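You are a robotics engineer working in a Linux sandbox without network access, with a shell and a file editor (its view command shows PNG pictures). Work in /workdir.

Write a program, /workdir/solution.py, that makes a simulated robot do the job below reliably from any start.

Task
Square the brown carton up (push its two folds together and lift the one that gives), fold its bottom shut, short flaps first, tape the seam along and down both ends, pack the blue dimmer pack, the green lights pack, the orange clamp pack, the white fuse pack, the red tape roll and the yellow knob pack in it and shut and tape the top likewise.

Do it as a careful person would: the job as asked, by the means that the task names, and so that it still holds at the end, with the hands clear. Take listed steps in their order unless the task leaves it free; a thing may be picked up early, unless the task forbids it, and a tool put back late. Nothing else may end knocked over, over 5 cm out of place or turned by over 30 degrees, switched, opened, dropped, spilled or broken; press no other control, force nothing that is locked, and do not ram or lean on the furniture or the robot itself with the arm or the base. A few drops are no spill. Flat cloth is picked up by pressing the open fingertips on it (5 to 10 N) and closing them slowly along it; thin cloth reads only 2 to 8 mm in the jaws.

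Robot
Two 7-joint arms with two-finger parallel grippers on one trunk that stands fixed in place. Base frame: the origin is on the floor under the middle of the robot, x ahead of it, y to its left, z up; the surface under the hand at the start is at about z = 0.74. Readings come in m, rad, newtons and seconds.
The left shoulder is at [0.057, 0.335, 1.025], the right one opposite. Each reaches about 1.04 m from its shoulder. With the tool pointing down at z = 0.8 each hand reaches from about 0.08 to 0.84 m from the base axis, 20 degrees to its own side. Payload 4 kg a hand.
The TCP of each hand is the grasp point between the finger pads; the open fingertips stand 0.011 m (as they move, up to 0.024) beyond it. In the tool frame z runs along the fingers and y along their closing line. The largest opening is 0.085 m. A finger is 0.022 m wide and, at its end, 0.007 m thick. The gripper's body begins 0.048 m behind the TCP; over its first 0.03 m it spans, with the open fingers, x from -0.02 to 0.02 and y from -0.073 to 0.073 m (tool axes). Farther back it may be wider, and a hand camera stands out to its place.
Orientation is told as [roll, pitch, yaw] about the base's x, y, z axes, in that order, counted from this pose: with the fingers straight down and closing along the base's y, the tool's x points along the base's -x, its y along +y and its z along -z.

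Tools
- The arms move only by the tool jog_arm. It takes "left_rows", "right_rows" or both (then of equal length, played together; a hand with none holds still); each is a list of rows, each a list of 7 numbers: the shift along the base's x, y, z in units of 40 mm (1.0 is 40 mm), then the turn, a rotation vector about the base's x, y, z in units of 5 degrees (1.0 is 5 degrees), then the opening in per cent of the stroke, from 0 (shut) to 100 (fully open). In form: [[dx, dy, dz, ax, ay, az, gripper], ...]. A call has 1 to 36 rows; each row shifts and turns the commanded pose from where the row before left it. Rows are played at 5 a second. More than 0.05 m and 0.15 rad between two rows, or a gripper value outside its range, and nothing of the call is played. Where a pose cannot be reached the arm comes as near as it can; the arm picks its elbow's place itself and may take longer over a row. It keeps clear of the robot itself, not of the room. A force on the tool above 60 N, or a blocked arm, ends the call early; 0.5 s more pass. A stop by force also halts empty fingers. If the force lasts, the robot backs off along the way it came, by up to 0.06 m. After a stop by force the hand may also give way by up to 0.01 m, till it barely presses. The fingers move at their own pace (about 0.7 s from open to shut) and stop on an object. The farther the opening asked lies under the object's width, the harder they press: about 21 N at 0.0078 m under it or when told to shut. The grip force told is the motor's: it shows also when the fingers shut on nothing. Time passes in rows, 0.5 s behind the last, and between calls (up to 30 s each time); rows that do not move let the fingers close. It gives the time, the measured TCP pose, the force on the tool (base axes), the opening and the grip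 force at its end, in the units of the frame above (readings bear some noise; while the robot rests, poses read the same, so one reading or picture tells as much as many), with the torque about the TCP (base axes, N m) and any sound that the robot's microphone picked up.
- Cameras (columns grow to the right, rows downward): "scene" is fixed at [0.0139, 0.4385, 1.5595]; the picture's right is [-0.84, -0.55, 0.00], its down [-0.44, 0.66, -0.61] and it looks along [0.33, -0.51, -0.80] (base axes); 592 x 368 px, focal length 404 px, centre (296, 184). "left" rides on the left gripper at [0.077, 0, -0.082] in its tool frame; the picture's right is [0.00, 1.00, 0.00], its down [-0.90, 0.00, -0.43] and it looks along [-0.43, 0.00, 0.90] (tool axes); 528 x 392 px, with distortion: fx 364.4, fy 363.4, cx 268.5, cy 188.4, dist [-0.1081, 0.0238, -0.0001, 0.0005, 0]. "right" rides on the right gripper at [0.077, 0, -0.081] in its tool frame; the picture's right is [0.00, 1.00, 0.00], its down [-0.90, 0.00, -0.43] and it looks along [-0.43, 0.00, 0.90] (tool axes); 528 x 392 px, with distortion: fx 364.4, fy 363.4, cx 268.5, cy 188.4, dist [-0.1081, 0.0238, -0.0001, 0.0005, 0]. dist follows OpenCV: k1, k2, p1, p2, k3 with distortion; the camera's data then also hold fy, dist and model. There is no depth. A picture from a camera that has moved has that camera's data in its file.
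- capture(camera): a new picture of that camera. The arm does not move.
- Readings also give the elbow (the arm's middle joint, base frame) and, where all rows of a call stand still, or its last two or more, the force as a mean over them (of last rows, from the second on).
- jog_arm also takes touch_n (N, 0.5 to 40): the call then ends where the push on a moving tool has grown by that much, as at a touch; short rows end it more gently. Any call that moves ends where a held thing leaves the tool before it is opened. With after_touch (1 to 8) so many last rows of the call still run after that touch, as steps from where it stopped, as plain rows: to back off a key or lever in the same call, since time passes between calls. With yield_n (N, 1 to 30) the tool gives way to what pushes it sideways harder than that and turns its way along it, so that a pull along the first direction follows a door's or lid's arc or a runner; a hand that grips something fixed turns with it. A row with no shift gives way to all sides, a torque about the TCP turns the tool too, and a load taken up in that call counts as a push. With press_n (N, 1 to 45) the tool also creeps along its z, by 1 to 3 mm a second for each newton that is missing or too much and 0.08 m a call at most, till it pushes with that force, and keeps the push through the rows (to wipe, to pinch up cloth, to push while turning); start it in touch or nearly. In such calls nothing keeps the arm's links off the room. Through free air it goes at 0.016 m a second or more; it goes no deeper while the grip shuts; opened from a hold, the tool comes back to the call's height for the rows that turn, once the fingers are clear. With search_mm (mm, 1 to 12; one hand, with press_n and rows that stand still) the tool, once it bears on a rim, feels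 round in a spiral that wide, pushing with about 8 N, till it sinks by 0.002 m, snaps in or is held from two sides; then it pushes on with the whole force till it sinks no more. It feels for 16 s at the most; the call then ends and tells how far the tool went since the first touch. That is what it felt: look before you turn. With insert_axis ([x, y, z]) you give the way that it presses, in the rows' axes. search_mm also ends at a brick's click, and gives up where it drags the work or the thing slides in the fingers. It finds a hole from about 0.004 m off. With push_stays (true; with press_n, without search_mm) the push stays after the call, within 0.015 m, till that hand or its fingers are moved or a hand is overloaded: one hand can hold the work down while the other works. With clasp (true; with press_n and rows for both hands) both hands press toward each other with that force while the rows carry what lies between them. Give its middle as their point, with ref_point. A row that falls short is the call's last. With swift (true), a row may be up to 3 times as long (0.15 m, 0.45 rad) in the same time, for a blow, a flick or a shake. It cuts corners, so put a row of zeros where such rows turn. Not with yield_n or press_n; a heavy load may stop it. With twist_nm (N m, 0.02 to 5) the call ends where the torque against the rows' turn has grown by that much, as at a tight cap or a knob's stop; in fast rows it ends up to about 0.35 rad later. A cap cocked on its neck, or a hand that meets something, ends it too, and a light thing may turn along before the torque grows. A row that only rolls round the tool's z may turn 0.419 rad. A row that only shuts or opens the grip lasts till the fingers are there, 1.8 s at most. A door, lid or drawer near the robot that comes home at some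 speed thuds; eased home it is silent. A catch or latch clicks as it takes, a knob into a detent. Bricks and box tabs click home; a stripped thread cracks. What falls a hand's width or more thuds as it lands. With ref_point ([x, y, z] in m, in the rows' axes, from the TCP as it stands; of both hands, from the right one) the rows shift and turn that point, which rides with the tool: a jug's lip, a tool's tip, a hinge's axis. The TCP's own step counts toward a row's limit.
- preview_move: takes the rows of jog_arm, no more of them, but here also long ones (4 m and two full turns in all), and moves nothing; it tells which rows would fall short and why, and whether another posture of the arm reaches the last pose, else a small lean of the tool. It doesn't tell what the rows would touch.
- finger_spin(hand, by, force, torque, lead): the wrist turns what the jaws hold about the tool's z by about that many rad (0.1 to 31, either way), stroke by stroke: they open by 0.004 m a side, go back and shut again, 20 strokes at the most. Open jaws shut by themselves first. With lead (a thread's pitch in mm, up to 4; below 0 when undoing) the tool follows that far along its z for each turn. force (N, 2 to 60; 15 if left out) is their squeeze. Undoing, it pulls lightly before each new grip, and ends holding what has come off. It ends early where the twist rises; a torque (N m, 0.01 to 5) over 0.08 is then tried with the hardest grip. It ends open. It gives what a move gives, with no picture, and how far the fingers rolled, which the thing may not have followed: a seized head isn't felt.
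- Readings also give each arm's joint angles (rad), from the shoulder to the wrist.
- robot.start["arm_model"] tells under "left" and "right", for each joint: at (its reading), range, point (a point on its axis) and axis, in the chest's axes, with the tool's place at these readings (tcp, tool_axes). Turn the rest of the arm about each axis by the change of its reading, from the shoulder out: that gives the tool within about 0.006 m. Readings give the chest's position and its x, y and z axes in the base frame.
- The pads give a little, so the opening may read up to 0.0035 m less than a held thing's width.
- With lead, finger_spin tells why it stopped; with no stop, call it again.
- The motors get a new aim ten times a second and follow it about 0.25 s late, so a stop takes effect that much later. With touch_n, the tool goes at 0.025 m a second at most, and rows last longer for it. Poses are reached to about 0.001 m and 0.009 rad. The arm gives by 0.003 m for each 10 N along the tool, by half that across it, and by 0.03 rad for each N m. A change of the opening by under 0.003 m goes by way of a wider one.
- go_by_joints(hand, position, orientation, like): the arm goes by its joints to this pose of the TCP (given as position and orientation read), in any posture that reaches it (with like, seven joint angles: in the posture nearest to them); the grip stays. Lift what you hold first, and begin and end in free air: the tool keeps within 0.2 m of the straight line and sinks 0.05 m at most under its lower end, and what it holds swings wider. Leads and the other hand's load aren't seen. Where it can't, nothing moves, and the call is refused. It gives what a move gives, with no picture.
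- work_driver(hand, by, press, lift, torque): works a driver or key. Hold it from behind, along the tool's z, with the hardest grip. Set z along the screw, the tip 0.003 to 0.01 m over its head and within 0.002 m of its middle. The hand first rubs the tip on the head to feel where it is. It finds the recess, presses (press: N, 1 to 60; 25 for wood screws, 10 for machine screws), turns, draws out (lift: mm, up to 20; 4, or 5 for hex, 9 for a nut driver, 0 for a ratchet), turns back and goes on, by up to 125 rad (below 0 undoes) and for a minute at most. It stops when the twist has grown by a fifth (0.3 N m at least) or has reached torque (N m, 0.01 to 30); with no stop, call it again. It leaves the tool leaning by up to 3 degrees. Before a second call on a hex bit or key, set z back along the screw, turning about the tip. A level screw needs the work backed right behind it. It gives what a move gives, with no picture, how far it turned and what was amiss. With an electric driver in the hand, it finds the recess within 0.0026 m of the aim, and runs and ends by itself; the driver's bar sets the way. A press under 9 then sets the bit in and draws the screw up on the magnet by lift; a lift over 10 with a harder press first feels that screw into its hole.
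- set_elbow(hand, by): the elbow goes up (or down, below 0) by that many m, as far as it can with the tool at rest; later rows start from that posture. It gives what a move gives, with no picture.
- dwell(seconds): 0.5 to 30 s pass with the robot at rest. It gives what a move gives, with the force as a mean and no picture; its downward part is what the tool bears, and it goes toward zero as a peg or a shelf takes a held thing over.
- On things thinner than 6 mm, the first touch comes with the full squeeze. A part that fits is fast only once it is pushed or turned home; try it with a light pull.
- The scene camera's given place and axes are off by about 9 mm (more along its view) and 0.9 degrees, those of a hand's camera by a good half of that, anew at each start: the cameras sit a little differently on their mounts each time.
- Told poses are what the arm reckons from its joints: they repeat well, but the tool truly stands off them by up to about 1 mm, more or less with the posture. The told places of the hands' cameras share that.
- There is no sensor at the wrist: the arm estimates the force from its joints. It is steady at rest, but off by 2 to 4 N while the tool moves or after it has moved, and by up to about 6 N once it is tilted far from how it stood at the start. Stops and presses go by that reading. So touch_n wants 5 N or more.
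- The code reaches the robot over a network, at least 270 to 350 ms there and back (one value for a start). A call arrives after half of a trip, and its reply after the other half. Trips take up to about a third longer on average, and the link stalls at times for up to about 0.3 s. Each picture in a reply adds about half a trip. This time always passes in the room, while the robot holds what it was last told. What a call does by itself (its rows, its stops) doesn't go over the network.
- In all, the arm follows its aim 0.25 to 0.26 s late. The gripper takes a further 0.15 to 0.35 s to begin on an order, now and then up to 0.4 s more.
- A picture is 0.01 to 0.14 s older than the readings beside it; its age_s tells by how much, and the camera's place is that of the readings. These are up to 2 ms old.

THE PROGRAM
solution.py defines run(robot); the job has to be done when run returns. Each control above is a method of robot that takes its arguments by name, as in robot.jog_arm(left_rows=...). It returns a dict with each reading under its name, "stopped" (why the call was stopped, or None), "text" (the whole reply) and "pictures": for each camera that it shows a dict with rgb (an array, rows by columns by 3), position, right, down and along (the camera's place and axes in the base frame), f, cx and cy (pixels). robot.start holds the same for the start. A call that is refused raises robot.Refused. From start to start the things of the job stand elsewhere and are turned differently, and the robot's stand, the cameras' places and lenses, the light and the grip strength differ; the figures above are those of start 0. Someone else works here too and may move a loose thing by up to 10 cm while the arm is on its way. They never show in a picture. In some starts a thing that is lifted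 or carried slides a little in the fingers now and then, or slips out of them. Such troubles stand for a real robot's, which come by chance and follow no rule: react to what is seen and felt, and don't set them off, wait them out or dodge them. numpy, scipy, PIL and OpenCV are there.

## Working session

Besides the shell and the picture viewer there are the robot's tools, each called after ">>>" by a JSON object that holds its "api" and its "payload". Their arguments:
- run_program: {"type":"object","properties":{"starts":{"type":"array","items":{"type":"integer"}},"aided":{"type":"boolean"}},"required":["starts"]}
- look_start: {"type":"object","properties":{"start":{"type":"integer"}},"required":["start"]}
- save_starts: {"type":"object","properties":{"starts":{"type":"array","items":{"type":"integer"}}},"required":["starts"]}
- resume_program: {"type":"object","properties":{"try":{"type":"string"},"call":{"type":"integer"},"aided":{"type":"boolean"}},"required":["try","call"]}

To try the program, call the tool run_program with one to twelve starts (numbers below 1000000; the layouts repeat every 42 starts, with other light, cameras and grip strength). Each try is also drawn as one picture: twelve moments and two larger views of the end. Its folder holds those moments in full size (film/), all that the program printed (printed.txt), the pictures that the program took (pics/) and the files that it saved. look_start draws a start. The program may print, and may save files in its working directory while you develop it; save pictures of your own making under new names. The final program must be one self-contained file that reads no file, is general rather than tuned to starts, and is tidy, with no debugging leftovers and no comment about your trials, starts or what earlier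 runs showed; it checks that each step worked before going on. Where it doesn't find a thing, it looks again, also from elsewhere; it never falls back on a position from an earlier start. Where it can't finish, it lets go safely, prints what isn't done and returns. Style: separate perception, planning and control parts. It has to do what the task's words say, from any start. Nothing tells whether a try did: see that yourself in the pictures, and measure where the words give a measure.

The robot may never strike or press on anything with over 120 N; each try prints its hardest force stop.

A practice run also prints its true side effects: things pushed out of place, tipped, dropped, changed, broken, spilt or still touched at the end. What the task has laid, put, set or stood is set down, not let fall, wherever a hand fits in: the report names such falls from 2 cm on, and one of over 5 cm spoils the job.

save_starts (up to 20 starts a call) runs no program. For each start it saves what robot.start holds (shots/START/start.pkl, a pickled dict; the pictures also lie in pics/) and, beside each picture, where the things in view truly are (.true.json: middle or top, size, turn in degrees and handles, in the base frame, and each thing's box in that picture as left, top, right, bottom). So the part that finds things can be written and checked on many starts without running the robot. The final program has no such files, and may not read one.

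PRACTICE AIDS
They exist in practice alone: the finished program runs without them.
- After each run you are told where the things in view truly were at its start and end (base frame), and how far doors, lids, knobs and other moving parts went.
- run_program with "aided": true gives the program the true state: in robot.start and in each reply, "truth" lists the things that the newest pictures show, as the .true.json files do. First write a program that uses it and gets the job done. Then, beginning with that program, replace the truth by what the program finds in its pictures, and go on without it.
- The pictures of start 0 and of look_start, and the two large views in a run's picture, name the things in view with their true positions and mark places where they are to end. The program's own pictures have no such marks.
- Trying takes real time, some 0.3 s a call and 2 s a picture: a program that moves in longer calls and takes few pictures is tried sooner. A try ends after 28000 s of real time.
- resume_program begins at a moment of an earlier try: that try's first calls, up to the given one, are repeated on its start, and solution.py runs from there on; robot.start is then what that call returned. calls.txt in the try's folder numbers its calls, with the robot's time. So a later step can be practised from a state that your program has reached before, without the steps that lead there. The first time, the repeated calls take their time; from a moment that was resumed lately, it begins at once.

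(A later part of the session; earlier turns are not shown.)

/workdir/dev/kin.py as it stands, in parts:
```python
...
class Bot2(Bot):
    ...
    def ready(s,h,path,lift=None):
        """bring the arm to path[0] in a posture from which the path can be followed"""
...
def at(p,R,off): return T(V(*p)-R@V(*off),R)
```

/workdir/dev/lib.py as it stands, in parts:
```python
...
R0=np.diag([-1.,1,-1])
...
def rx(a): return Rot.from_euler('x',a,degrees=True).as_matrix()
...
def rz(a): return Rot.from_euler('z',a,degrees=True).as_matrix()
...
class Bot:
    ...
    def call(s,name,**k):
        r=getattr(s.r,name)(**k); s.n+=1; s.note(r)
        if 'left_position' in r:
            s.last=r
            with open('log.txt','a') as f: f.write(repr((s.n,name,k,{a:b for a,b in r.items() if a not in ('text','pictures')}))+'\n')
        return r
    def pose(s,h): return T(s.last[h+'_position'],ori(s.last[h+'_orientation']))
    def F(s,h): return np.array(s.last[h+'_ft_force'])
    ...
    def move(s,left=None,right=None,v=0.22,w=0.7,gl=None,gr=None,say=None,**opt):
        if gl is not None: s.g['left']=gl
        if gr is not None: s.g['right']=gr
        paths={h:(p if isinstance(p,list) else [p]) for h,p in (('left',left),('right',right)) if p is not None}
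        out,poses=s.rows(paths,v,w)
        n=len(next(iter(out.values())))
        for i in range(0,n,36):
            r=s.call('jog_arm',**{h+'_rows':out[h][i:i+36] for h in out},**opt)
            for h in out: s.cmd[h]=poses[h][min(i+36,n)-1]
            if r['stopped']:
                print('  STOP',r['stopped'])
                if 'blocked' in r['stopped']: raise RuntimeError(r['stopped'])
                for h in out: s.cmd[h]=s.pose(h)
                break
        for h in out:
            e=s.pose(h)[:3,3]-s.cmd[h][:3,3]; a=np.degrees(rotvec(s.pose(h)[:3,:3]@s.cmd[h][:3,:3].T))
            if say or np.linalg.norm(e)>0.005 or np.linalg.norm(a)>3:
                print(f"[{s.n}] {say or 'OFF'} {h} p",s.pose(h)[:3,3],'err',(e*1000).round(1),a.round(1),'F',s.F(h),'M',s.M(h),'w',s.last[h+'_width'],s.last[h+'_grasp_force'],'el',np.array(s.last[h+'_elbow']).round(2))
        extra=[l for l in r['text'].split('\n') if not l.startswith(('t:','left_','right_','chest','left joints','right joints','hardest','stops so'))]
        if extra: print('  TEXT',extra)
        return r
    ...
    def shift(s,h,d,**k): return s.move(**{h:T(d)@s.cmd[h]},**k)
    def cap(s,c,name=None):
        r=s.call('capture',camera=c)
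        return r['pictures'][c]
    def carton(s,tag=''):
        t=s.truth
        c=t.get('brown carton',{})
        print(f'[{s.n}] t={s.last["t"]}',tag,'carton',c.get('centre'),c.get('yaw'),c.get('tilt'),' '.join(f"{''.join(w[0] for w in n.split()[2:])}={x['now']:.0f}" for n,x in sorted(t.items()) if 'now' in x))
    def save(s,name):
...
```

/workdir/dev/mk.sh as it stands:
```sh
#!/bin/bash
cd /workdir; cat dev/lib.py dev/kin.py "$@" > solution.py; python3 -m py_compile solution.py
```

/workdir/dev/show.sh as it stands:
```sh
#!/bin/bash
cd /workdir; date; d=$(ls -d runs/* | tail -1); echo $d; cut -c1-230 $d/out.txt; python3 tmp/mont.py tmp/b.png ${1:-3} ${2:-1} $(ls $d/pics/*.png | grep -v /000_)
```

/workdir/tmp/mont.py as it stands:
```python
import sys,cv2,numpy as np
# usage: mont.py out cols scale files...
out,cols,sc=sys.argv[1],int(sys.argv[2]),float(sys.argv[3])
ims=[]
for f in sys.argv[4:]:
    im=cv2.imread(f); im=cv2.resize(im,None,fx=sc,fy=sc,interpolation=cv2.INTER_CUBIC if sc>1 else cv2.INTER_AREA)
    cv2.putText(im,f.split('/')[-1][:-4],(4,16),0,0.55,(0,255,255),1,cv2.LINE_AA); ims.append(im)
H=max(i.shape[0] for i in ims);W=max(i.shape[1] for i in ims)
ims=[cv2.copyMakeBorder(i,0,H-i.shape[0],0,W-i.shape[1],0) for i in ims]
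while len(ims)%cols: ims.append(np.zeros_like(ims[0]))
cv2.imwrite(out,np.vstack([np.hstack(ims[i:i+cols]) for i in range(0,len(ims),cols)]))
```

>>> {"api": "run_program", "payload": {"starts": [19], "aided": true}}

```text
start 19: the program ran to its end; ended at 57 s after 31 calls; force stops 0; side effects: none; picture: runs/008_start19/film.png
truly, at the start (base frame, m): brown carton middle [0.37, -0.125, 0.742], turned -90.0 degrees; blue dimmer pack middle [0.49, 0.192, 0.771], turned -88.0 degrees; brown carton inside top [0.325, -0.125, 0.813], turned -90.0 degrees; green lights pack middle [0.49, 0.086, 0.771], turned -92.0 degrees; orange clamp pack middle [0.39, 0.192, 0.766], turned -93.0 degrees; white fuse pack middle [0.39, 0.086, 0.762], turned -86.0 degrees; red tape roll middle [0.292, 0.192, 0.76], turned -90.0 degrees; yellow knob pack middle [0.292, 0.086, 0.765], turned -94.0 degrees; carton leaflet middle [0.66, -0.195, 0.873], turned -90.0 degrees; brown carton back top flap middle [0.456, -0.265, 0.751], turned to 0.0 degrees (shut 90.0, open 0.0); brown carton back wall middle [0.37, -0.265, 0.751], turned to 178.0 degrees (shut 90.0, open 0.0); brown carton front top flap middle [0.456, -0.125, 0.742], turned to 0.0 degrees (shut 90.0, open 0.0); brown carton left top flap middle [0.452, -0.095, 0.748], turned to 0.0 degrees (shut 90.0, open 0.0); brown carton left wall middle [0.37, -0.095, 0.748], turned to 2.0 degrees (shut 90.0, open 0.0); goods board middle [0.39, 0.14, 0.745], turned -90.0 degrees; brown carton back bottom flap middle [0.284, -0.265, 0.751], turned to 0.0 degrees (shut 90.0, open 0.0)
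truly, at the end (base frame, m): brown carton middle [0.37, -0.121, 0.742], turned -90.0 degrees; blue dimmer pack middle [0.49, 0.192, 0.771], turned -88.0 degrees; brown carton inside top [0.325, -0.121, 0.813], turned -90.0 degrees; green lights pack middle [0.49, 0.086, 0.771], turned -92.0 degrees; orange clamp pack middle [0.39, 0.192, 0.766], turned -93.0 degrees; white fuse pack middle [0.39, 0.086, 0.762], turned -86.0 degrees; red tape roll middle [0.292, 0.192, 0.76], turned -90.0 degrees; yellow knob pack middle [0.292, 0.086, 0.765], turned -94.0 degrees; brown carton left wall middle [0.37, -0.091, 0.748], turned to 2.0 degrees (shut 90.0, open 0.0); brown carton left top flap middle [0.452, -0.091, 0.748], turned to 0.0 degrees (shut 90.0, open 0.0); brown carton left bottom flap middle [0.287, -0.091, 0.748], turned to 0.0 degrees (shut 90.0, open 0.0); brown carton front top flap middle [0.456, -0.121, 0.742], turned to 0.0 degrees (shut 90.0, open 0.0); brown carton front bottom flap middle [0.283, -0.121, 0.742], turned to 0.0 degrees (shut 90.0, open 0.0); goods board middle [0.39, 0.14, 0.745], turned -90.0 degrees; brown carton back wall middle [0.369, -0.261, 0.751], turned to 178.0 degrees (shut 90.0, open 0.0); brown carton back top flap middle [0.456, -0.261, 0.751], turned to 0.0 degrees (shut 90.0, open 0.0)
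truly, parts that move: brown carton back top flap turns from 90 (shut) to 0 (open) degrees: 0 at the start, 0 to 0 on the way, 0 at the end; brown carton back wall turns from 90 (shut) to 0 (open) degrees: 178 at the start, 178 to 178 on the way, 178 at the end; brown carton front top flap turns from 90 (shut) to 0 (open) degrees: 0 at the start, 0 to 0 on the way, 0 at the end; brown carton left top flap turns from 90 (shut) to 0 (open) degrees: 0 at the start, 0 to 0 on the way, 0 at the end; brown carton left wall turns from 90 (shut) to 0 (open) degrees: 2 at the start, 2 to 2 on the way, 2 at the end; brown carton back bottom flap turns from 90 (shut) to 0 (open) degrees: 0 at the start, 0 to 0 on the way, 0 at the end; brown carton front bottom flap turns from 90 (shut) to 0 (open) degrees: 0 at the start, 0 to 0 on the way, 0 at the end; brown carton left bottom flap turns from 90 (shut) to 0 (open) degrees: 0 at the start, 0 to 0 on the way, 0 at the end
```

```bash
/workdir/dev/show.sh
```

```text
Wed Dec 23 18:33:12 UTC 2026
runs/008_start19
posture left [ 1.43  0.63  0.96  1.69  2.57 -1.12  1.27] cost 1.7 clear 0.067 margin 0.36 jump 0.22 transit 0.071 sink 0.002 (direct 104.8)
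posture right [-0.6   0.41 -0.03  2.04  2.59 -1.11  0.92] cost 1.1 clear 0.119 margin 0.32 jump 0.08 transit 0.126 sink 0.000 (direct 207.1)
[7] down left p [ 0.3697 -0.009   0.7534] err [-0.3  0.  -0.1] [ 0.1 -0.1 -0.2] F [ 0.9 -0.2 -0.9] M [ 0.14  0.04 -0.01] w 0.0852 0.0 el [0.16 0.02 1.3 ]
[7] down right p [ 0.3699 -0.349   0.78  ] err [-0.1  0.5  0.1] [0.1 0.  0.2] F [-1.7  1.3  1.3] M [-0.45 -0.05  0.01] w 0.0852 0.0 el [ 0.29 -0.5   1.34]
[10] t=23.2  carton [0.37, -0.125, 0.742] -90.0 0 bbf=0 btf=0 bw=178 fbf=0 ftf=0 lbf=0 ltf=0 lw=2 rbf=-0 rtf=-0 rw=2
[11] touch right p [ 0.3702 -0.3332  0.7796] err [ 0.2  0.3 -0.3] [0.  0.  0.2] F [-1.7  0.2 -0.5] M [-0.15 -0.12  0.04] w 0.0852 0.0 el [ 0.29 -0.49  1.34]
[11] t=26.2  carton [0.37, -0.123, 0.742] -90.0 0 bbf=0 btf=0 bw=178 fbf=0 ftf=0 lbf=0 ltf=0 lw=2 rbf=-0 rtf=-0 rw=2
[12] a5 left p [ 0.3697 -0.0089  0.7533] err [-0.3  0.1 -0.2] [-0.  -0.1 -0.3] F [ 1.6 -0.9 -1.8] M [ 0.23  0.14 -0.02] w 0.0852 0.1 el [0.16 0.02 1.3 ]
[12] a5 right p [ 0.3697 -0.3302  0.785 ] err [-0.3  0.1 -0.3] [0.  0.  0.1] F [-0.2 -1.4 -2.9] M [ 0.32 -0.04  0.05] w 0.0852 0.2 el [ 0.29 -0.49  1.34]
[12] t=27.3  carton [0.37, -0.12, 0.743] -90.0 1 bbf=0 btf=0 bw=178 fbf=0 ftf=0 lbf=0 ltf=0 lw=2 rbf=-0 rtf=-0 rw=2
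[13] a10 left p [ 0.3696 -0.0088  0.7533] err [-0.4  0.2 -0.2] [-0.  -0.1 -0.3] F [ 2.  -1.2 -1.5] M [0.28 0.2  0.  ] w 0.0852 0.1 el [0.16 0.02 1.3 ]
[13] a10 right p [ 0.3698 -0.3289  0.797 ] err [-0.2  0.2 -0.2] [0.  0.  0.1] F [-1.7  0.5 -0.3] M [-0.11 -0.17 -0.05] w 0.0852 0.1 el [ 0.28 -0.48  1.35]
[13] t=28.4  carton [0.37, -0.12, 0.742] -90.0 0 bbf=0 btf=0 bw=178 fbf=0 ftf=0 lbf=0 ltf=0 lw=2 rbf=-0 rtf=-0 rw=2
[15] a20 left p [ 0.3697 -0.0088  0.7532] err [-0.3  0.2 -0.3] [-0.  -0.1 -0.3] F [ 1.8 -2.  -1.7] M [ 0.39  0.21 -0.02] w 0.0852 0.1 el [0.16 0.02 1.3 ]
[15] a20 right p [ 0.3697 -0.3235  0.8207] err [-0.3  0.1  0.3] [-0.1 -0.   0.1] F [-2.7 -0.6 -0.2] M [ 0.03 -0.37 -0.09] w 0.0852 0.0 el [ 0.26 -0.46  1.37]
[15] t=30.1  carton [0.37, -0.12, 0.742] -90.0 0 bbf=0 btf=0 bw=178 fbf=0 ftf=0 lbf=0 ltf=0 lw=2 rbf=-0 rtf=-0 rw=2
[16] a30 left p [ 0.3704 -0.0082  0.755 ] err [ 0.4 -0.8 -0.1] [ 0.  -0.  -0.1] F [ 1.4 -1.6 -2.2] M [ 0.16  0.2  -0.1 ] w 0.0852 0.1 el [0.2  0.06 1.32]
[16] a30 right p [ 0.3698 -0.314   0.8421] err [-0.2  0.1 -0.2] [-0.1 -0.   0.1] F [-2.8 -0.6  0.5] M [-0.27 -0.25 -0.08] w 0.0852 0.0 el [ 0.25 -0.45  1.38]
[16] t=31.4  carton [0.37, -0.121, 0.742] -90.0 0 bbf=0 btf=0 bw=178 fbf=0 ftf=0 lbf=0 ltf=0 lw=2 rbf=-0 rtf=-0 rw=2
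[17] a45 left p [ 0.3707 -0.0066  0.7559] err [0.7 0.1 0.1] [-0.   0.1  0.1] F [ 1.8 -0.4 -2.5] M [ 0.05  0.18 -0.15] w 0.0852 0.0 el [0.22 0.09 1.33]
[17] a45 right p [ 0.3698 -0.2921  0.871 ] err [-0.2  1.1 -0.1] [-0.1 -0.   0.1] F [-1.3 -0.4 -1.9] M [ 0.08 -0.15  0.01] w 0.0852 0.1 el [ 0.23 -0.42  1.4 ]
[17] t=32.8  carton [0.37, -0.121, 0.742] -90.0 0 bbf=0 btf=0 bw=178 fbf=0 ftf=0 lbf=0 ltf=0 lw=2 rbf=-0 rtf=-0 rw=2
[19] a60 left p [ 0.3705 -0.0064  0.7562] err [ 0.5 -0.3 -0.2] [ 0.3 -0.1  0. ] F [ 0.5 -0.2 -1. ] M [-0.05  0.02 -0.1 ] w 0.0852 0.1 el [0.24 0.11 1.34]
[19] a60 right p [ 0.37   -0.2647  0.8936] err [0.  0.8 0.1] [-0.1 -0.   0.1] F [-0.2  1.6 -1.2] M [-0.29  0.08  0.16] w 0.0852 0.1 el [ 0.21 -0.4   1.41]
[19] t=34.8  carton [0.37, -0.121, 0.742] -90.0 0 bbf=0 btf=0 bw=178 fbf=0 ftf=0 lbf=0 ltf=0 lw=2 rbf=-0 rtf=-0 rw=2
[20] a75 left p [ 0.3701 -0.0052  0.7572] err [0.1 0.4 0.3] [0.1 0.  0.1] F [-0.7 -1.2 -2.2] M [-0.07 -0.12 -0.02] w 0.0852 0.1 el [0.26 0.13 1.34]
[20] a75 right p [ 0.3701 -0.2318  0.9079] err [ 0.1  1.  -0. ] [-0.1 -0.   0.2] F [-0.6  0.2 -1.6] M [0.03 0.03 0.13] w 0.0852 0.1 el [ 0.19 -0.38  1.42]
[20] t=36.2  carton [0.37, -0.121, 0.742] -90.0 0 bbf=0 btf=0 bw=178 fbf=0 ftf=0 lbf=0 ltf=0 lw=2 rbf=-0 rtf=-0 rw=2
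[21] a90 left p [ 0.3701 -0.0053  0.757 ] err [ 0.1 -0.1 -0.3] [ 0.1  0.2 -0.1] F [ 1.8 -0.1 -1.8] M [-0.16  0.16 -0.22] w 0.0852 0.2 el [0.28 0.14 1.33]
[21] a90 right p [ 0.3692 -0.1971  0.9134] err [-0.8  0.4  0. ] [-0.1 -0.   0.2] F [-0.9  0.4 -0.5] M [-0.07 -0.11  0.06] w 0.0852 0.1 el [ 0.19 -0.37  1.42]
[21] t=37.7  carton [0.37, -0.121, 0.742] -90.0 0 bbf=0 btf=0 bw=178 fbf=0 ftf=0 lbf=0 ltf=0 lw=2 rbf=-0 rtf=-0 rw=2
[23] a100 left p [ 0.3696 -0.0048  0.7574] err [-0.4  0.2 -0.1] [ 0.  -0.2 -0. ] F [-0.1 -0.6 -1.6] M [-0.1  -0.05 -0.15] w 0.0852 0.1 el [0.29 0.15 1.33]
[23] a100 right p [ 0.3699 -0.1733  0.9118] err [-0.1  0.3 -0. ] [0.  0.  0.2] F [-1.7 -0.4 -0.7] M [-0.02 -0.07  0.07] w 0.0852 0.1 el [ 0.19 -0.36  1.42]
[23] t=39.5  carton [0.37, -0.121, 0.742] -90.0 0 bbf=0 btf=0 bw=178 fbf=0 ftf=0 lbf=0 ltf=0 lw=2 rbf=-0 rtf=-0 rw=2
[25] back right p [ 0.3695 -0.213   0.9113] err [-0.5  0.6 -0.5] [0.1 0.  0.1] F [-1.8  0.1 -1.6] M [ 0.02 -0.21  0.03] w 0.0852 0.0 el [ 0.19 -0.38  1.42]
[25] t=41.6  carton [0.37, -0.121, 0.742] -90.0 0 bbf=0 btf=0 bw=178 fbf=0 ftf=0 lbf=0 ltf=0 lw=2 rbf=-0 rtf=-0 rw=2
[26] back right p [ 0.3696 -0.2532  0.9117] err [-0.4  0.4 -0.1] [0.1 0.  0.1] F [-1.1  0.6 -1.8] M [ 0.   -0.08  0.11] w 0.0852 0.1 el [ 0.19 -0.39  1.42]
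[26] t=43.2  carton [0.37, -0.121, 0.742] -90.0 0 bbf=0 btf=0 bw=178 fbf=0 ftf=0 lbf=0 ltf=0 lw=2 rbf=-0 rtf=-0 rw=2
[27] back right p [ 0.3695 -0.2935  0.9519] err [-0.5  0.1  0.1] [ 0.  -0.1  0.1] F [-2.1  1.2 -0.5] M [-0.27 -0.28 -0.08] w 0.0852 0.1 el [ 0.16 -0.39  1.43]
[27] t=45.3  carton [0.37, -0.121, 0.742] -90.0 0 bbf=0 btf=0 bw=178 fbf=0 ftf=0 lbf=0 ltf=0 lw=2 rbf=-0 rtf=-0 rw=2
[29] t=49.6  carton [0.37, -0.121, 0.742] -90.0 0 bbf=0 btf=0 bw=178 fbf=0 ftf=0 lbf=0 ltf=0 lw=2 rbf=-0 rtf=-0 rw=2
[30] t=53.5  carton [0.37, -0.121, 0.742] -90.0 0 bbf=0 btf=0 bw=178 fbf=0 ftf=0 lbf=0 ltf=0 lw=2 rbf=-0 rtf=-0 rw=2
[31] t=57.3  carton [0.37, -0.121, 0.742] -90.0 0 bbf=0 btf=0 bw=178 fbf=0 ftf=0 lbf=0 ltf=0 lw=2 rbf=-0 rtf=-0 rw=2
```

```bash
cd /workdir; python3 - <<'E'
s=open('/workdir/dev/lib.py').read()
s=s.replace("""if 'now' in x))""","""if 'now' in x and (abs(x['now'])>0.6) and n.split()[2:] not in (['back','wall'],['left','wall'])),'FL',s.F('left'),'FR',s.F('right'))""")
s=s.replace("""print(f'[{s.n}] t={s.last["t"]}',tag,'carton',""","""print(f'[{s.n}]',tag,""")
open('/workdir/dev/lib.py','w').write(s)
E
cat > dev/e2.py <<'E'
def main(robot):
    b=Bot2(robot)
    X=0.37
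    RL=lambda a: rx(-a)@rz(-90)@R0     # camera toward +y, wrist leaning to +y
    RR=lambda a: rx(a)@R0
    lo=(-0.011,0,0.011)   # finger edge facing the carton
    ro=(0,-0.0425,0.005)
    A=[2,5,10,15,20,30,45,60,75,90,100,110]
    YL=-0.023
    L=[at([X,YL+0.003,0.90],RL(0),lo),at([X,YL+0.003,0.7415],RL(0),lo)]
    R=[at([X,-0.375,0.88],RR(20),ro),at([X,-0.375,0.7495],RR(20),ro)]
    for a in A:
        r=0.140; t=np.radians(a)
        p=[X,YL-0.2+0.004-r*np.cos(t),0.7445+r*np.sin(t)-0.00005*a]
        L.append(at([X,YL,0.7415],RL(0),lo) if a<45 else at([X,YL,0.7415+0.022*np.sin(np.radians((a-40)*0.45))],RL((a-40)*0.45),lo)); R.append(at(p,RR(20+a*0.2),ro))
    b.ready('left',L);b.ready('right',R)
    b.move(left=L[1],right=R[1],v=0.1)
    b.cap('right');b.cap('left');b.cap('scene');b.carton()
    for a,l,r in zip(A,L[2:],R[2:]):
        b.move(left=l,right=r,v=0.04);b.carton(f'a{a}')
        if a in (10,45,90): b.cap('scene')
    b.cap('scene')
    for i in range(4):
        b.shift('right',[0,-0.025,0.0],v=0.05);b.carton('back')
    b.shift('right',[0,-0.04,0.04],v=0.05);b.carton()
    b.cap('scene')
    for i in range(2):
        b.call('dwell',seconds=3);b.carton()
E
dev/mk.sh dev/e2.py
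```

```text
(no output)
```

>>> {"api": "run_program", "payload": {"starts": [19], "aided": true}}

```text
start 19: the program ran to its end; ended at 37 s after 21 calls; force stops 0; side effects: carton left is still touched; carton right is still touched; picture: runs/009_start19/film.png
truly, at the start (base frame, m): brown carton middle [0.37, -0.125, 0.742], turned -90.0 degrees; blue dimmer pack middle [0.49, 0.192, 0.771], turned -88.0 degrees; brown carton inside top [0.325, -0.125, 0.813], turned -90.0 degrees; green lights pack middle [0.49, 0.086, 0.771], turned -92.0 degrees; orange clamp pack middle [0.39, 0.192, 0.766], turned -93.0 degrees; white fuse pack middle [0.39, 0.086, 0.762], turned -86.0 degrees; red tape roll middle [0.292, 0.192, 0.76], turned -90.0 degrees; yellow knob pack middle [0.292, 0.086, 0.765], turned -94.0 degrees; carton leaflet middle [0.66, -0.195, 0.873], turned -90.0 degrees; brown carton back top flap middle [0.456, -0.265, 0.751], turned to 0.0 degrees (shut 90.0, open 0.0); brown carton back wall middle [0.37, -0.265, 0.751], turned to 178.0 degrees (shut 90.0, open 0.0); brown carton front top flap middle [0.456, -0.125, 0.742], turned to 0.0 degrees (shut 90.0, open 0.0); brown carton left top flap middle [0.452, -0.095, 0.748], turned to 0.0 degrees (shut 90.0, open 0.0); brown carton left wall middle [0.37, -0.095, 0.748], turned to 2.0 degrees (shut 90.0, open 0.0); goods board middle [0.39, 0.14, 0.745], turned -90.0 degrees; brown carton back bottom flap middle [0.284, -0.265, 0.751], turned to 0.0 degrees (shut 90.0, open 0.0)
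truly, at the end (base frame, m): brown carton middle [0.378, -0.097, 0.789], turned -88.0 degrees; blue dimmer pack middle [0.49, 0.192, 0.771], turned -88.0 degrees; brown carton inside top [0.333, -0.065, 0.853], turned -88.0 degrees; green lights pack middle [0.49, 0.086, 0.771], turned -92.0 degrees; orange clamp pack middle [0.39, 0.192, 0.766], turned -93.0 degrees; white fuse pack middle [0.39, 0.086, 0.762], turned -86.0 degrees; red tape roll middle [0.292, 0.192, 0.76], turned -90.0 degrees; yellow knob pack middle [0.292, 0.086, 0.765], turned -94.0 degrees; brown carton back wall middle [0.383, -0.217, 0.862], turned to 178.0 degrees (shut 90.0, open 0.0); brown carton left wall middle [0.377, -0.068, 0.781], turned to 2.0 degrees (shut 90.0, open 0.0); brown carton back top flap middle [0.47, -0.214, 0.86], turned to 0.0 degrees (shut 90.0, open 0.0); brown carton back bottom flap middle [0.297, -0.22, 0.864], turned to 0.0 degrees (shut 90.0, open 0.0); brown carton left bottom flap middle [0.294, -0.07, 0.782], turned to 0.0 degrees (shut 90.0, open 0.0); brown carton left top flap middle [0.459, -0.065, 0.779], turned to 0.0 degrees (shut 90.0, open 0.0); goods board middle [0.39, 0.14, 0.745], turned -90.0 degrees; brown carton front bottom flap middle [0.292, -0.1, 0.791], turned to 0.0 degrees (shut 90.0, open 0.0)
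truly, parts that move: brown carton back top flap turns from 90 (shut) to 0 (open) degrees: 0 at the start, 0 to 0 on the way, 0 at the end; brown carton back wall turns from 90 (shut) to 0 (open) degrees: 178 at the start, 178 to 178 on the way, 178 at the end; brown carton front top flap turns from 90 (shut) to 0 (open) degrees: 0 at the start, 0 to 0 on the way, 0 at the end; brown carton left top flap turns from 90 (shut) to 0 (open) degrees: 0 at the start, 0 to 0 on the way, 0 at the end; brown carton left wall turns from 90 (shut) to 0 (open) degrees: 2 at the start, 2 to 2.1 on the way, 2 at the end; brown carton back bottom flap turns from 90 (shut) to 0 (open) degrees: 0 at the start, 0 to 0 on the way, 0 at the end; brown carton left bottom flap turns from 90 (shut) to 0 (open) degrees: 0 at the start, 0 to 0 on the way, 0 at the end; brown carton front bottom flap turns from 90 (shut) to 0 (open) degrees: 0 at the start, 0 to 0 on the way, 0 at the end
```

```bash
/workdir/dev/show.sh 4 0.8
```

```text
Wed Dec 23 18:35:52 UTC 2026
runs/009_start19
posture left [ 0.15  1.29 -1.82  1.64  1.27  1.79  2.85] cost 1.9 clear 0.063 margin 0.21 jump 0.09 transit 0.095 sink 0.001 (direct 105.7)
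posture right [-2.59 -0.79 -1.62  2.1   2.2  -1.52  1.4 ] cost 1.4 clear 0.106 margin 0.29 jump 0.07 transit 0.095 sink 0.000 (direct 103.0)
[9]  [0.37, -0.125, 0.742] -90.0 0  FL [ 1.5 -2.4 -0.2] FR [-2.1 -1.  -1.9]
[10] a2 [0.371, -0.121, 0.742] -90.0 0  FL [0.8 3.  1.2] FR [-1.5 -6.2 -2.8]
[11] a5 [0.371, -0.121, 0.744] -90.0 1  FL [1.8 2.8 1.2] FR [-2.2 -4.7 -1. ]
[12] a10 [0.371, -0.12, 0.747] -90.0 3  FL [2.  3.7 0.6] FR [-1.1 -5.5 -3.5]
[14] a15 [0.371, -0.119, 0.751] -90.0 5  FL [1.8 6.5 0.9] FR [-1.5 -5.4 -1.2]
[15] OFF right p [ 0.3709 -0.3192  0.8145] err [ 0.9 -5.4  1.3] [-1.1 -0.1 -0.1] F [-0.3 -8.9  0.9] M [-0.47  0.01 -0.01] w 0.0857 0.4 el [ 0.36 -0.18  1.28]
[15] a20 [0.371, -0.118, 0.755] -90.0 7  FL [2.1 8.5 0.9] FR [-0.3 -8.9  0.9]
[16] OFF left p [ 0.371  -0.0056  0.7523] err [ 1.   6.4 -0.2] [ 0.6 -0.2 -0.1] F [ 1.3 12.3  2.2] M [0.25 0.17 0.03] w 0.0852 0.1 el [0.48 0.29 1.06]
[16] OFF right p [ 0.3711 -0.3135  0.8372] err [ 1.1 -9.3  1.1] [-1.9 -0.3 -0.3] F [ -1.2 -15.5   2.7] M [-0.71 -0.07 -0.01] w 0.0857 0.8 el [ 0.35 -0.18  1.29]
[16] a30 [0.371, -0.115, 0.761] -90.0 11  FL [ 1.3 12.3  2.2] FR [ -1.2 -15.5   2.7]
[17] OFF left p [ 0.3717 -0.0005  0.7519] err [ 1.7 11.1 -1. ] [ 1.3 -0.1  0.1] F [ 1.1 21.1  1.6] M [ 0.24  0.12 -0.07] w 0.0852 0.5 el [0.48 0.3  1.06]
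[17] OFF right p [ 0.3734 -0.3017  0.868 ] err [  3.4 -18.5   1.8] [-3.4 -0.3 -0.5] F [ -1.5 -24.7   4.5] M [-0.92  0.1   0.05] w 0.0857 1.1 el [ 0.32 -0.17  1.31]
[17] a45 [0.373, -0.108, 0.77] -90.0 16  FL [ 1.1 21.1  1.6] FR [ -1.5 -24.7   4.5]
[19] OFF left p [ 0.3705 -0.0039  0.7522] err [ 0.5  6.5 -1.9] [0.5 0.  0.2] F [ 3.2 11.5 -2.5] M [ 0.3   0.12 -0.07] w 0.0852 0.1 el [0.48 0.34 1.05]
[19] OFF right p [ 0.3714 -0.2629  0.8928] err [ 1.4 -7.3  3.3] [-0.9  0.  -0.2] F [ -1.8 -13.6   4.5] M [-0.2  -0.12  0.13] w 0.0869 3.2 el [ 0.3  -0.17  1.33]
[19] a60 [0.372, -0.107, 0.787] -90.0 27  FL [ 3.2 11.5 -2.5] FR [ -1.8 -13.6   4.5]
[20] OFF left p [0.3717 0.0028 0.7532] err [ 1.7 12.2 -1.9] [2.2 0.  0.6] F [ 2.4 24.8  0.3] M [0.51 0.18 0.03] w 0.0857 0.1 el [0.48 0.37 1.03]
[20] OFF right p [ 0.3752 -0.247   0.9127] err [  5.2 -23.7   8.2] [-3.4 -0.2 -0.4] F [ -3.9 -38.1  20.6] M [-0.91  0.09  0.44] w 0.0869 3.5 el [ 0.28 -0.16  1.34]
[20] a75 [0.374, -0.098, 0.794] -89.0 31  FL [ 2.4 24.8  0.3] FR [ -3.9 -38.1  20.6]
  STOP stopped in row 5 (right hand): the arm was blocked (hand on something outside); the commanded pose is now the measured one
Traceback (most recent call last):
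  File "solution.py", line 92, in run
    try: main(robot)
         ~~~~^^^^^^^
  File "solution.py", line 219, in main
    b.move(left=l,right=r,v=0.04);b.carton(f'a{a}')
    ~~~~~~^^^^^^^^^^^^^^^^^^^^^^^
  File "solution.py", line 63, in move
    if 'blocked' in r['stopped']: raise RuntimeError(r['stopped'])
                                  ^^^^^^^^^^^^^^^^^^^^^^^^^^^^^^^^
RuntimeError: stopped in row 5 (right hand): the arm was blocked (hand on something outside); the commanded pose is now the measured one
```

View /workdir/tmp/b.png

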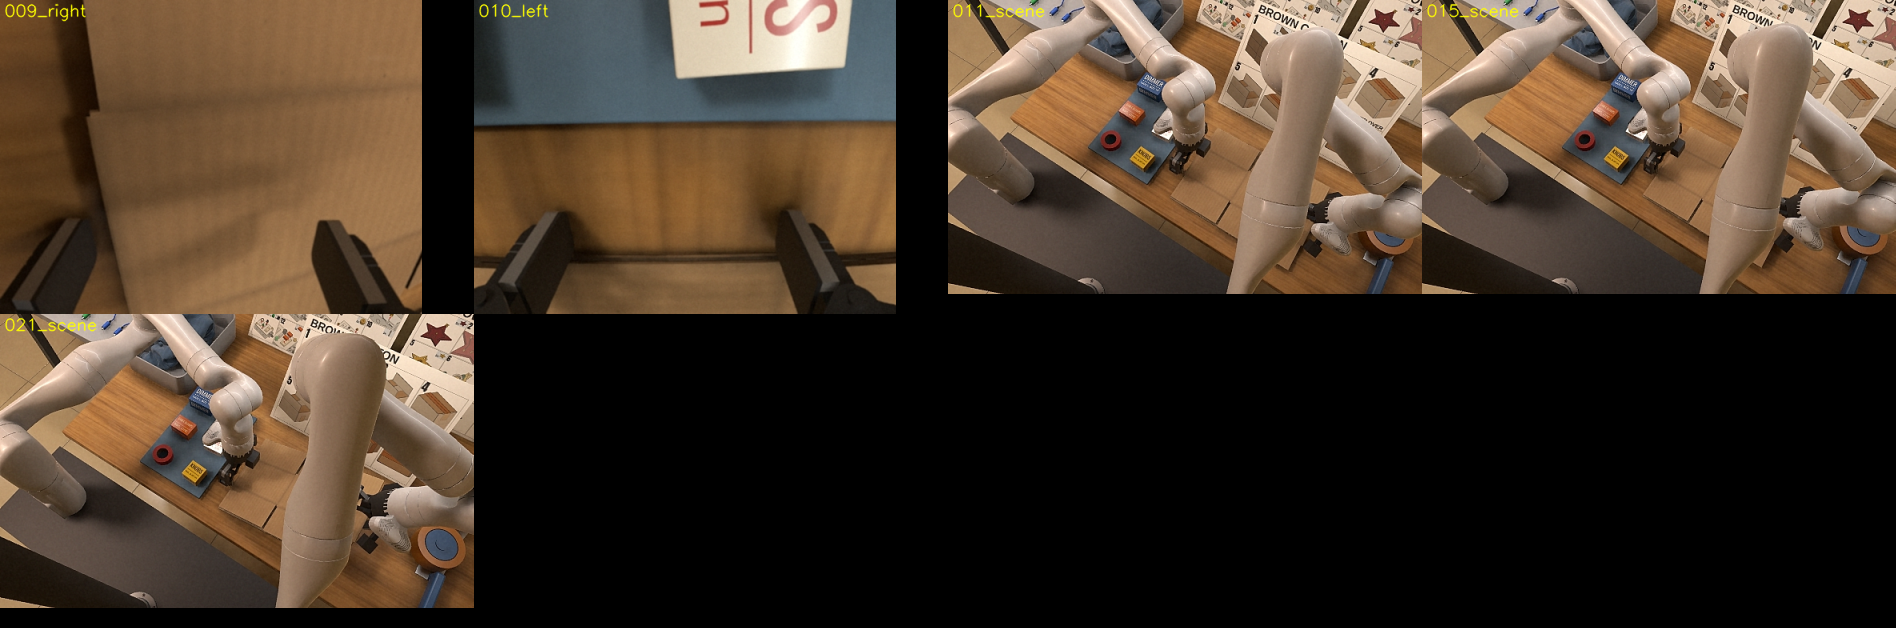

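```bash
cd /workdir; python3 - <<'E'
s=open('/workdir/dev/lib.py').read()
s=s.replace("{x['now']:.0f}","{x['now']:.1f}").replace("np.linalg.norm(e)>0.005 or np.linalg.norm(a)>3","np.linalg.norm(e)>0.012 or np.linalg.norm(a)>4")
s=s.replace("['back','wall'],['left','wall']","['back','wall'],['right','wall']")
open('/workdir/dev/lib.py','w').write(s)
E
cat > dev/e2.py <<'E'
def main(robot):
    b=Bot2(robot)
    X=0.37
    RL=lambda a: rx(-a)@R0
    RR=lambda a: rx(a)@R0
    lo=(0,0.0425,0.011)
    ro=(0,-0.0425,0.011)
    YL=-0.025
    L=[at([X,YL+0.005,0.90],RL(20),lo),at([X,YL+0.005,0.7435],RL(20),lo)]
    R=[at([X,-0.375,0.88],RR(25),ro),at([X,-0.375,0.7485],RR(25),ro)]
    b.ready('left',L);b.ready('right',R+[at([X,-0.2,0.88],RR(35),ro)])
    b.move(left=L[1],right=R[1],v=0.1)
    b.cap('right');b.cap('left');b.cap('scene');b.carton()
    def ang(): return b.truth['brown carton left wall']['now']
    for zl,zr in [(0.7435,0.7485),(0.7435,0.750),(0.745,0.7485),(0.7425,0.747),(0.745,0.750)]:
        b.move(left=at([X,YL+0.003,zl],RL(20),lo),right=at([X,-0.37,zr],RR(25),ro),v=0.05)
        for d in (0,2,4,6,8,10,12):
            d*=0.001
            b.move(left=at([X,YL-d,zl],RL(20),lo),right=at([X,-0.365+d,zr],RR(25),ro),v=0.02)
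            b.carton(f'{zl} {zr} {d} '+str((b.pose('left')@[*lo,1])[1:3])+str((b.pose('right')@[*ro,1])[1:3]))
            if ang()>5: break
        if ang()>5: break
    b.cap('right');b.cap('left');b.cap('scene')
    for i in range(4):
        b.shift('right',[0,0.002,0.008],v=0.02);b.carton('up')
    b.cap('right');b.cap('left');b.cap('scene')
E
dev/mk.sh dev/e2.py
```

```text
(no output)
```

>>> {"api": "run_program", "payload": {"starts": [19], "aided": true}}

```text
start 19: the program ran to its end; ended at 69 s after 58 calls; force stops 0; side effects: carton back is still touched; carton left is still touched; picture: runs/010_start19/film.png
truly, at the start (base frame, m): brown carton middle [0.37, -0.125, 0.742], turned -90.0 degrees; blue dimmer pack middle [0.49, 0.192, 0.771], turned -88.0 degrees; brown carton inside top [0.325, -0.125, 0.813], turned -90.0 degrees; green lights pack middle [0.49, 0.086, 0.771], turned -92.0 degrees; orange clamp pack middle [0.39, 0.192, 0.766], turned -93.0 degrees; white fuse pack middle [0.39, 0.086, 0.762], turned -86.0 degrees; red tape roll middle [0.292, 0.192, 0.76], turned -90.0 degrees; yellow knob pack middle [0.292, 0.086, 0.765], turned -94.0 degrees; carton leaflet middle [0.66, -0.195, 0.873], turned -90.0 degrees; brown carton back top flap middle [0.456, -0.265, 0.751], turned to 0.0 degrees (shut 90.0, open 0.0); brown carton back wall middle [0.37, -0.265, 0.751], turned to 178.0 degrees (shut 90.0, open 0.0); brown carton front top flap middle [0.456, -0.125, 0.742], turned to 0.0 degrees (shut 90.0, open 0.0); brown carton left top flap middle [0.452, -0.095, 0.748], turned to 0.0 degrees (shut 90.0, open 0.0); brown carton left wall middle [0.37, -0.095, 0.748], turned to 2.0 degrees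 (shut 90.0, open 0.0); goods board middle [0.39, 0.14, 0.745], turned -90.0 degrees; brown carton back bottom flap middle [0.284, -0.265, 0.751], turned to 0.0 degrees (shut 90.0, open 0.0)
truly, at the end (base frame, m): brown carton middle [0.369, -0.121, 0.752], turned -89.0 degrees; blue dimmer pack middle [0.49, 0.192, 0.771], turned -88.0 degrees; brown carton inside top [0.325, -0.114, 0.823], turned -89.0 degrees; orange clamp pack middle [0.39, 0.192, 0.766], turned -93.0 degrees; white fuse pack middle [0.39, 0.086, 0.762], turned -86.0 degrees; red tape roll middle [0.292, 0.192, 0.76], turned -90.0 degrees; yellow knob pack middle [0.292, 0.086, 0.765], turned -94.0 degrees; brown carton left wall middle [0.369, -0.091, 0.755], turned to 2.1 degrees (shut 90.0, open 0.0); brown carton back wall middle [0.371, -0.259, 0.775], turned to 177.9 degrees (shut 90.0, open 0.0); brown carton left top flap middle [0.452, -0.09, 0.755], turned to 0.0 degrees (shut 90.0, open 0.0); brown carton left bottom flap middle [0.287, -0.091, 0.755], turned to 0.0 degrees (shut 90.0, open 0.0); brown carton right bottom flap middle [0.289, -0.291, 0.771], turned to -0.0 degrees (shut 90.0, open 0.0); brown carton front top flap middle [0.456, -0.12, 0.752], turned to 0.0 degrees (shut 90.0, open 0.0); brown carton front bottom flap middle [0.283, -0.122, 0.752], turned to 0.0 degrees (shut 90.0, open 0.0); brown carton back top flap middle [0.457, -0.259, 0.775], turned to 0.0 degrees (shut 90.0, open 0.0); brown carton back bottom flap middle [0.284, -0.26, 0.775], turned to 0.0 degrees (shut 90.0, open 0.0)
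truly, parts that move: brown carton back top flap turns from 90 (shut) to 0 (open) degrees: 0 at the start, 0 to 0 on the way, 0 at the end; brown carton back wall turns from 90 (shut) to 0 (open) degrees: 178 at the start, 177.5 to 178 on the way, 177.9 at the end; brown carton front top flap turns from 90 (shut) to 0 (open) degrees: 0 at the start, 0 to 0 on the way, 0 at the end; brown carton left top flap turns from 90 (shut) to 0 (open) degrees: 0 at the start, 0 to 0 on the way, 0 at the end; brown carton left wall turns from 90 (shut) to 0 (open) degrees: 2 at the start, 2 to 2.5 on the way, 2.1 at the end; brown carton back bottom flap turns from 90 (shut) to 0 (open) degrees: 0 at the start, 0 to 0 on the way, 0 at the end; brown carton left bottom flap turns from 90 (shut) to 0 (open) degrees: 0 at the start, 0 to 0 on the way, 0 at the end; brown carton front bottom flap turns from 90 (shut) to 0 (open) degrees: 0 at the start, 0 to 0 on the way, 0 at the end
```

```bash
/workdir/dev/show.sh 3 1
```

```text
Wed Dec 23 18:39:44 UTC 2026
runs/010_start19
posture right [-0.49  0.32 -0.08  2.09  2.68 -0.96  0.73] cost 1.2 clear 0.121 margin 0.29 jump 0.08 transit 0.126 sink 0.000 (direct 104.1)
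[8]  [0.37, -0.125, 0.742] -90.0 0 lw=2.0 FL [ 0.2 -1.4 -1.7] FR [-1.8  0.5 -0.5]
[10] 0.7435 0.7485 0.0 [-0.0241  0.7436][-0.3653  0.7486] [0.37, -0.125, 0.742] -90.0 0 lw=2.0 FL [ 1.6 -0.5 -1.3] FR [-0.4 -0.1 -0.1]
[11] 0.7435 0.7485 0.002 [-0.0258  0.7434][-0.3635  0.7486] [0.37, -0.125, 0.742] -90.0 0 lw=2.0 FL [ 2.1  0.5 -1.8] FR [-1.3 -2.  -1.1]
[12] 0.7435 0.7485 0.004 [-0.0261  0.7433][-0.3634  0.7486] [0.37, -0.125, 0.742] -90.0 0 lw=2.0 FL [ 2.1  3.9 -2.3] FR [-2.3 -4.8 -0.5]
[13] 0.7435 0.7485 0.006 [-0.0259  0.7432][-0.3632  0.7487] [0.37, -0.125, 0.742] -90.0 0 lw=2.0 FL [ 1.   6.6 -0.3] FR [-2.  -7.7 -1.9]
[14] 0.7435 0.7485 0.008 [-0.0264  0.743 ][-0.3631  0.7498] [0.37, -0.125, 0.742] -90.0 0 lw=2.0 FL [ 2.1  9.6 -0.4] FR [-1.8 -9.6 -0.3]
[15] 0.7435 0.7485 0.01 [-0.0264  0.7429][-0.3629  0.7493] [0.37, -0.125, 0.742] -90.0 0 lw=2.0 FL [ 2.5 12.4  0.2] FR [ -1.  -11.3  -1.3]
[16] 0.7435 0.7485 0.012 [-0.0264  0.7429][-0.3627  0.7497] [0.371, -0.124, 0.742] -90.0 0 lw=2.0 FL [ 1.8 14.9  2.5] FR [ -2.  -14.7   0.1]
[18] 0.7435 0.75 0.0 [-0.0244  0.7429][-0.3648  0.7505] [0.37, -0.126, 0.742] -90.0 0 lw=2.0 FL [ 0.5 -1.9 -3.1] FR [-0.5 -0.6 -0.4]
[19] 0.7435 0.75 0.002 [-0.0263  0.7432][-0.364   0.7506] [0.37, -0.125, 0.742] -90.0 0 lw=2.0 FL [ 0.7 -1.3 -1.4] FR [-1.1 -1.5 -1.9]
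[20] 0.7435 0.75 0.004 [-0.0264  0.7431][-0.3636  0.7506] [0.37, -0.125, 0.742] -90.0 0 lw=2.0 FL [ 0.   2.3 -0.4] FR [-0.7 -4.4 -0.1]
[21] 0.7435 0.75 0.006 [-0.0263  0.743 ][-0.3631  0.7506] [0.371, -0.125, 0.742] -90.0 0 lw=2.0 FL [ 0.6  4.9 -0.8] FR [-1.4 -7.4 -1. ]
[22] 0.7435 0.75 0.008 [-0.0259  0.7427][-0.3629  0.7507] [0.371, -0.125, 0.742] -90.0 0 lw=2.0 FL [1.9 7.7 0.1] FR [ -2.  -11.6  -0.7]
[23] 0.7435 0.75 0.01 [-0.026   0.7427][-0.3627  0.7511] [0.371, -0.125, 0.742] -90.0 0 lw=2.0 FL [ 2.4 10.   2.2] FR [ -1.4 -12.1  -0.9]
[24] 0.7435 0.75 0.012 [-0.026   0.7427][-0.3626  0.7516] [0.371, -0.125, 0.742] -90.0 0 lw=2.0 FL [ 1.4 12.5  3.1] FR [ -2.1 -15.   -0.3]
[26] 0.745 0.7485 0.0 [-0.0241  0.7447][-0.3654  0.7486] [0.37, -0.125, 0.742] -90.0 0 lw=2.0 FL [ 0.4  0.2 -0.6] FR [-2.6  0.9 -0.6]
[27] 0.745 0.7485 0.002 [-0.026   0.7451][-0.3634  0.7485] [0.37, -0.125, 0.742] -90.0 0 lw=2.0 FL [1.4 0.2 0.8] FR [-2.6  0.7 -0.8]
[28] 0.745 0.7485 0.004 [-0.0262  0.745 ][-0.3631  0.7486] [0.37, -0.125, 0.742] -90.0 0 lw=2.0 FL [1.  4.6 1.1] FR [-1.3 -2.7 -1.2]
[29] 0.745 0.7485 0.006 [-0.0265  0.7448][-0.3632  0.7488] [0.37, -0.125, 0.742] -90.0 0 lw=2.0 FL [-0.1  7.1  1. ] FR [-1.2 -6.6 -0.9]
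[30] 0.745 0.7485 0.008 [-0.0265  0.7448][-0.363   0.7492] [0.37, -0.125, 0.742] -90.0 0 lw=2.0 FL [0.6 9.1 0.5] FR [ -1.4 -11.1  -0.6]
[31] 0.745 0.7485 0.01 [-0.0264  0.7447][-0.3627  0.7496] [0.37, -0.124, 0.742] -90.0 0 lw=2.0 FL [ 0.8 11.9  2.3] FR [ -1.2 -12.8  -0.4]
[32] 0.745 0.7485 0.012 [-0.0265  0.7448][-0.3626  0.7501] [0.37, -0.124, 0.742] -90.0 0 lw=2.0 FL [ 1.8 13.4  3.9] FR [ -1.7 -15.2   0. ]
[34] 0.7425 0.747 0.0 [-0.0248  0.7422][-0.3652  0.7473] [0.37, -0.125, 0.742] -90.0 0 lw=2.0 FL [ 0.8 -1.2 -0.3] FR [0.3 0.  0.1]
[35] 0.7425 0.747 0.002 [-0.0262  0.7428][-0.3637  0.7476] [0.369, -0.125, 0.742] -90.0 0 lw=2.0 FL [ 1.1  0.  -0.1] FR [ 0.5 -2.9 -0.5]
[36] 0.7425 0.747 0.004 [-0.0263  0.7427][-0.3634  0.7476] [0.369, -0.125, 0.742] -90.0 0 lw=2.0 FL [ 1.2  3.4 -0.7] FR [-1.8 -5.7 -1.2]
[37] 0.7425 0.747 0.006 [-0.0263  0.7426][-0.3631  0.7475] [0.369, -0.125, 0.742] -90.0 0 lw=2.0 FL [1.9 8.3 0.8] FR [-1.9 -8.5 -1. ]
[38] 0.7425 0.747 0.008 [-0.0265  0.7425][-0.363   0.7478] [0.369, -0.125, 0.742] -90.0 0 lw=2.0 FL [ 1.  10.3  2.2] FR [-2.7 -9.1 -2.1]
[39] 0.7425 0.747 0.01 [-0.0264  0.7425][-0.3628  0.7481] [0.369, -0.125, 0.742] -90.0 0 lw=2.3 FL [ 1.5 14.6  2. ] FR [ -1.9 -12.1  -1.3]
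[40] 0.7425 0.747 0.012 [-0.0262  0.7425][-0.3625  0.7486] [0.37, -0.124, 0.742] -90.0 0 lw=2.5 FL [ 2.  16.1  2.9] FR [ -2.9 -15.5  -2.4]
[42] 0.745 0.75 0.0 [-0.0245  0.7448][-0.3652  0.7501] [0.368, -0.126, 0.742] -90.0 0 lw=2.0 FL [ 0.6 -2.6 -1.3] FR [-2.2  1.3 -1.2]
[43] 0.745 0.75 0.002 [-0.0261  0.7451][-0.3636  0.7502] [0.368, -0.125, 0.742] -90.0 0 lw=2.0 FL [ 0.5 -1.2 -0.2] FR [-1.9 -1.4 -2.3]
[44] 0.745 0.75 0.004 [-0.0264  0.745 ][-0.3635  0.7503] [0.368, -0.125, 0.742] -90.0 0 lw=2.0 FL [ 1.   3.4 -0.8] FR [-2.5 -4.  -2.1]
[45] 0.745 0.75 0.006 [-0.0261  0.745 ][-0.363   0.7503] [0.368, -0.125, 0.742] -90.0 0 lw=2.0 FL [1.3 5.4 0.7] FR [-2.  -6.6 -1.5]
[46] 0.745 0.75 0.008 [-0.0262  0.7448][-0.363   0.7504] [0.369, -0.125, 0.742] -90.0 0 lw=2.0 FL [2.1 8.9 0.3] FR [-2.1 -8.8 -0.5]
[47] 0.745 0.75 0.01 [-0.0263  0.7448][-0.3629  0.7507] [0.369, -0.125, 0.742] -90.0 0 lw=2.0 FL [ 1.8 11.8  1.4] FR [ -2.2 -11.2  -0.3]
[48] 0.745 0.75 0.012 [-0.0262  0.7448][-0.3628  0.7509] [0.369, -0.125, 0.742] -90.0 0 lw=2.0 FL [ 1.2 14.3  2.9] FR [ -3.3 -14.1  -0.1]
[52] up [0.369, -0.124, 0.744] -90.0 2 lw=2.1 FL [ 1.4 14.6  3.2] FR [ -2.1 -17.7  -0.5]
[53] up [0.369, -0.123, 0.747] -89.0 3 lw=2.1 FL [ 1.2 16.8  3.2] FR [ -1.2 -18.3  -2.5]
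[54] up [0.369, -0.122, 0.749] -89.0 4 lw=2.1 FL [ 0.9 17.3  3.2] FR [ -2.1 -20.9   0.1]
[55] up [0.369, -0.121, 0.752] -89.0 6 lw=2.1 FL [ 0.9 18.3  3.4] FR [ -2.  -22.2   0.7]
```

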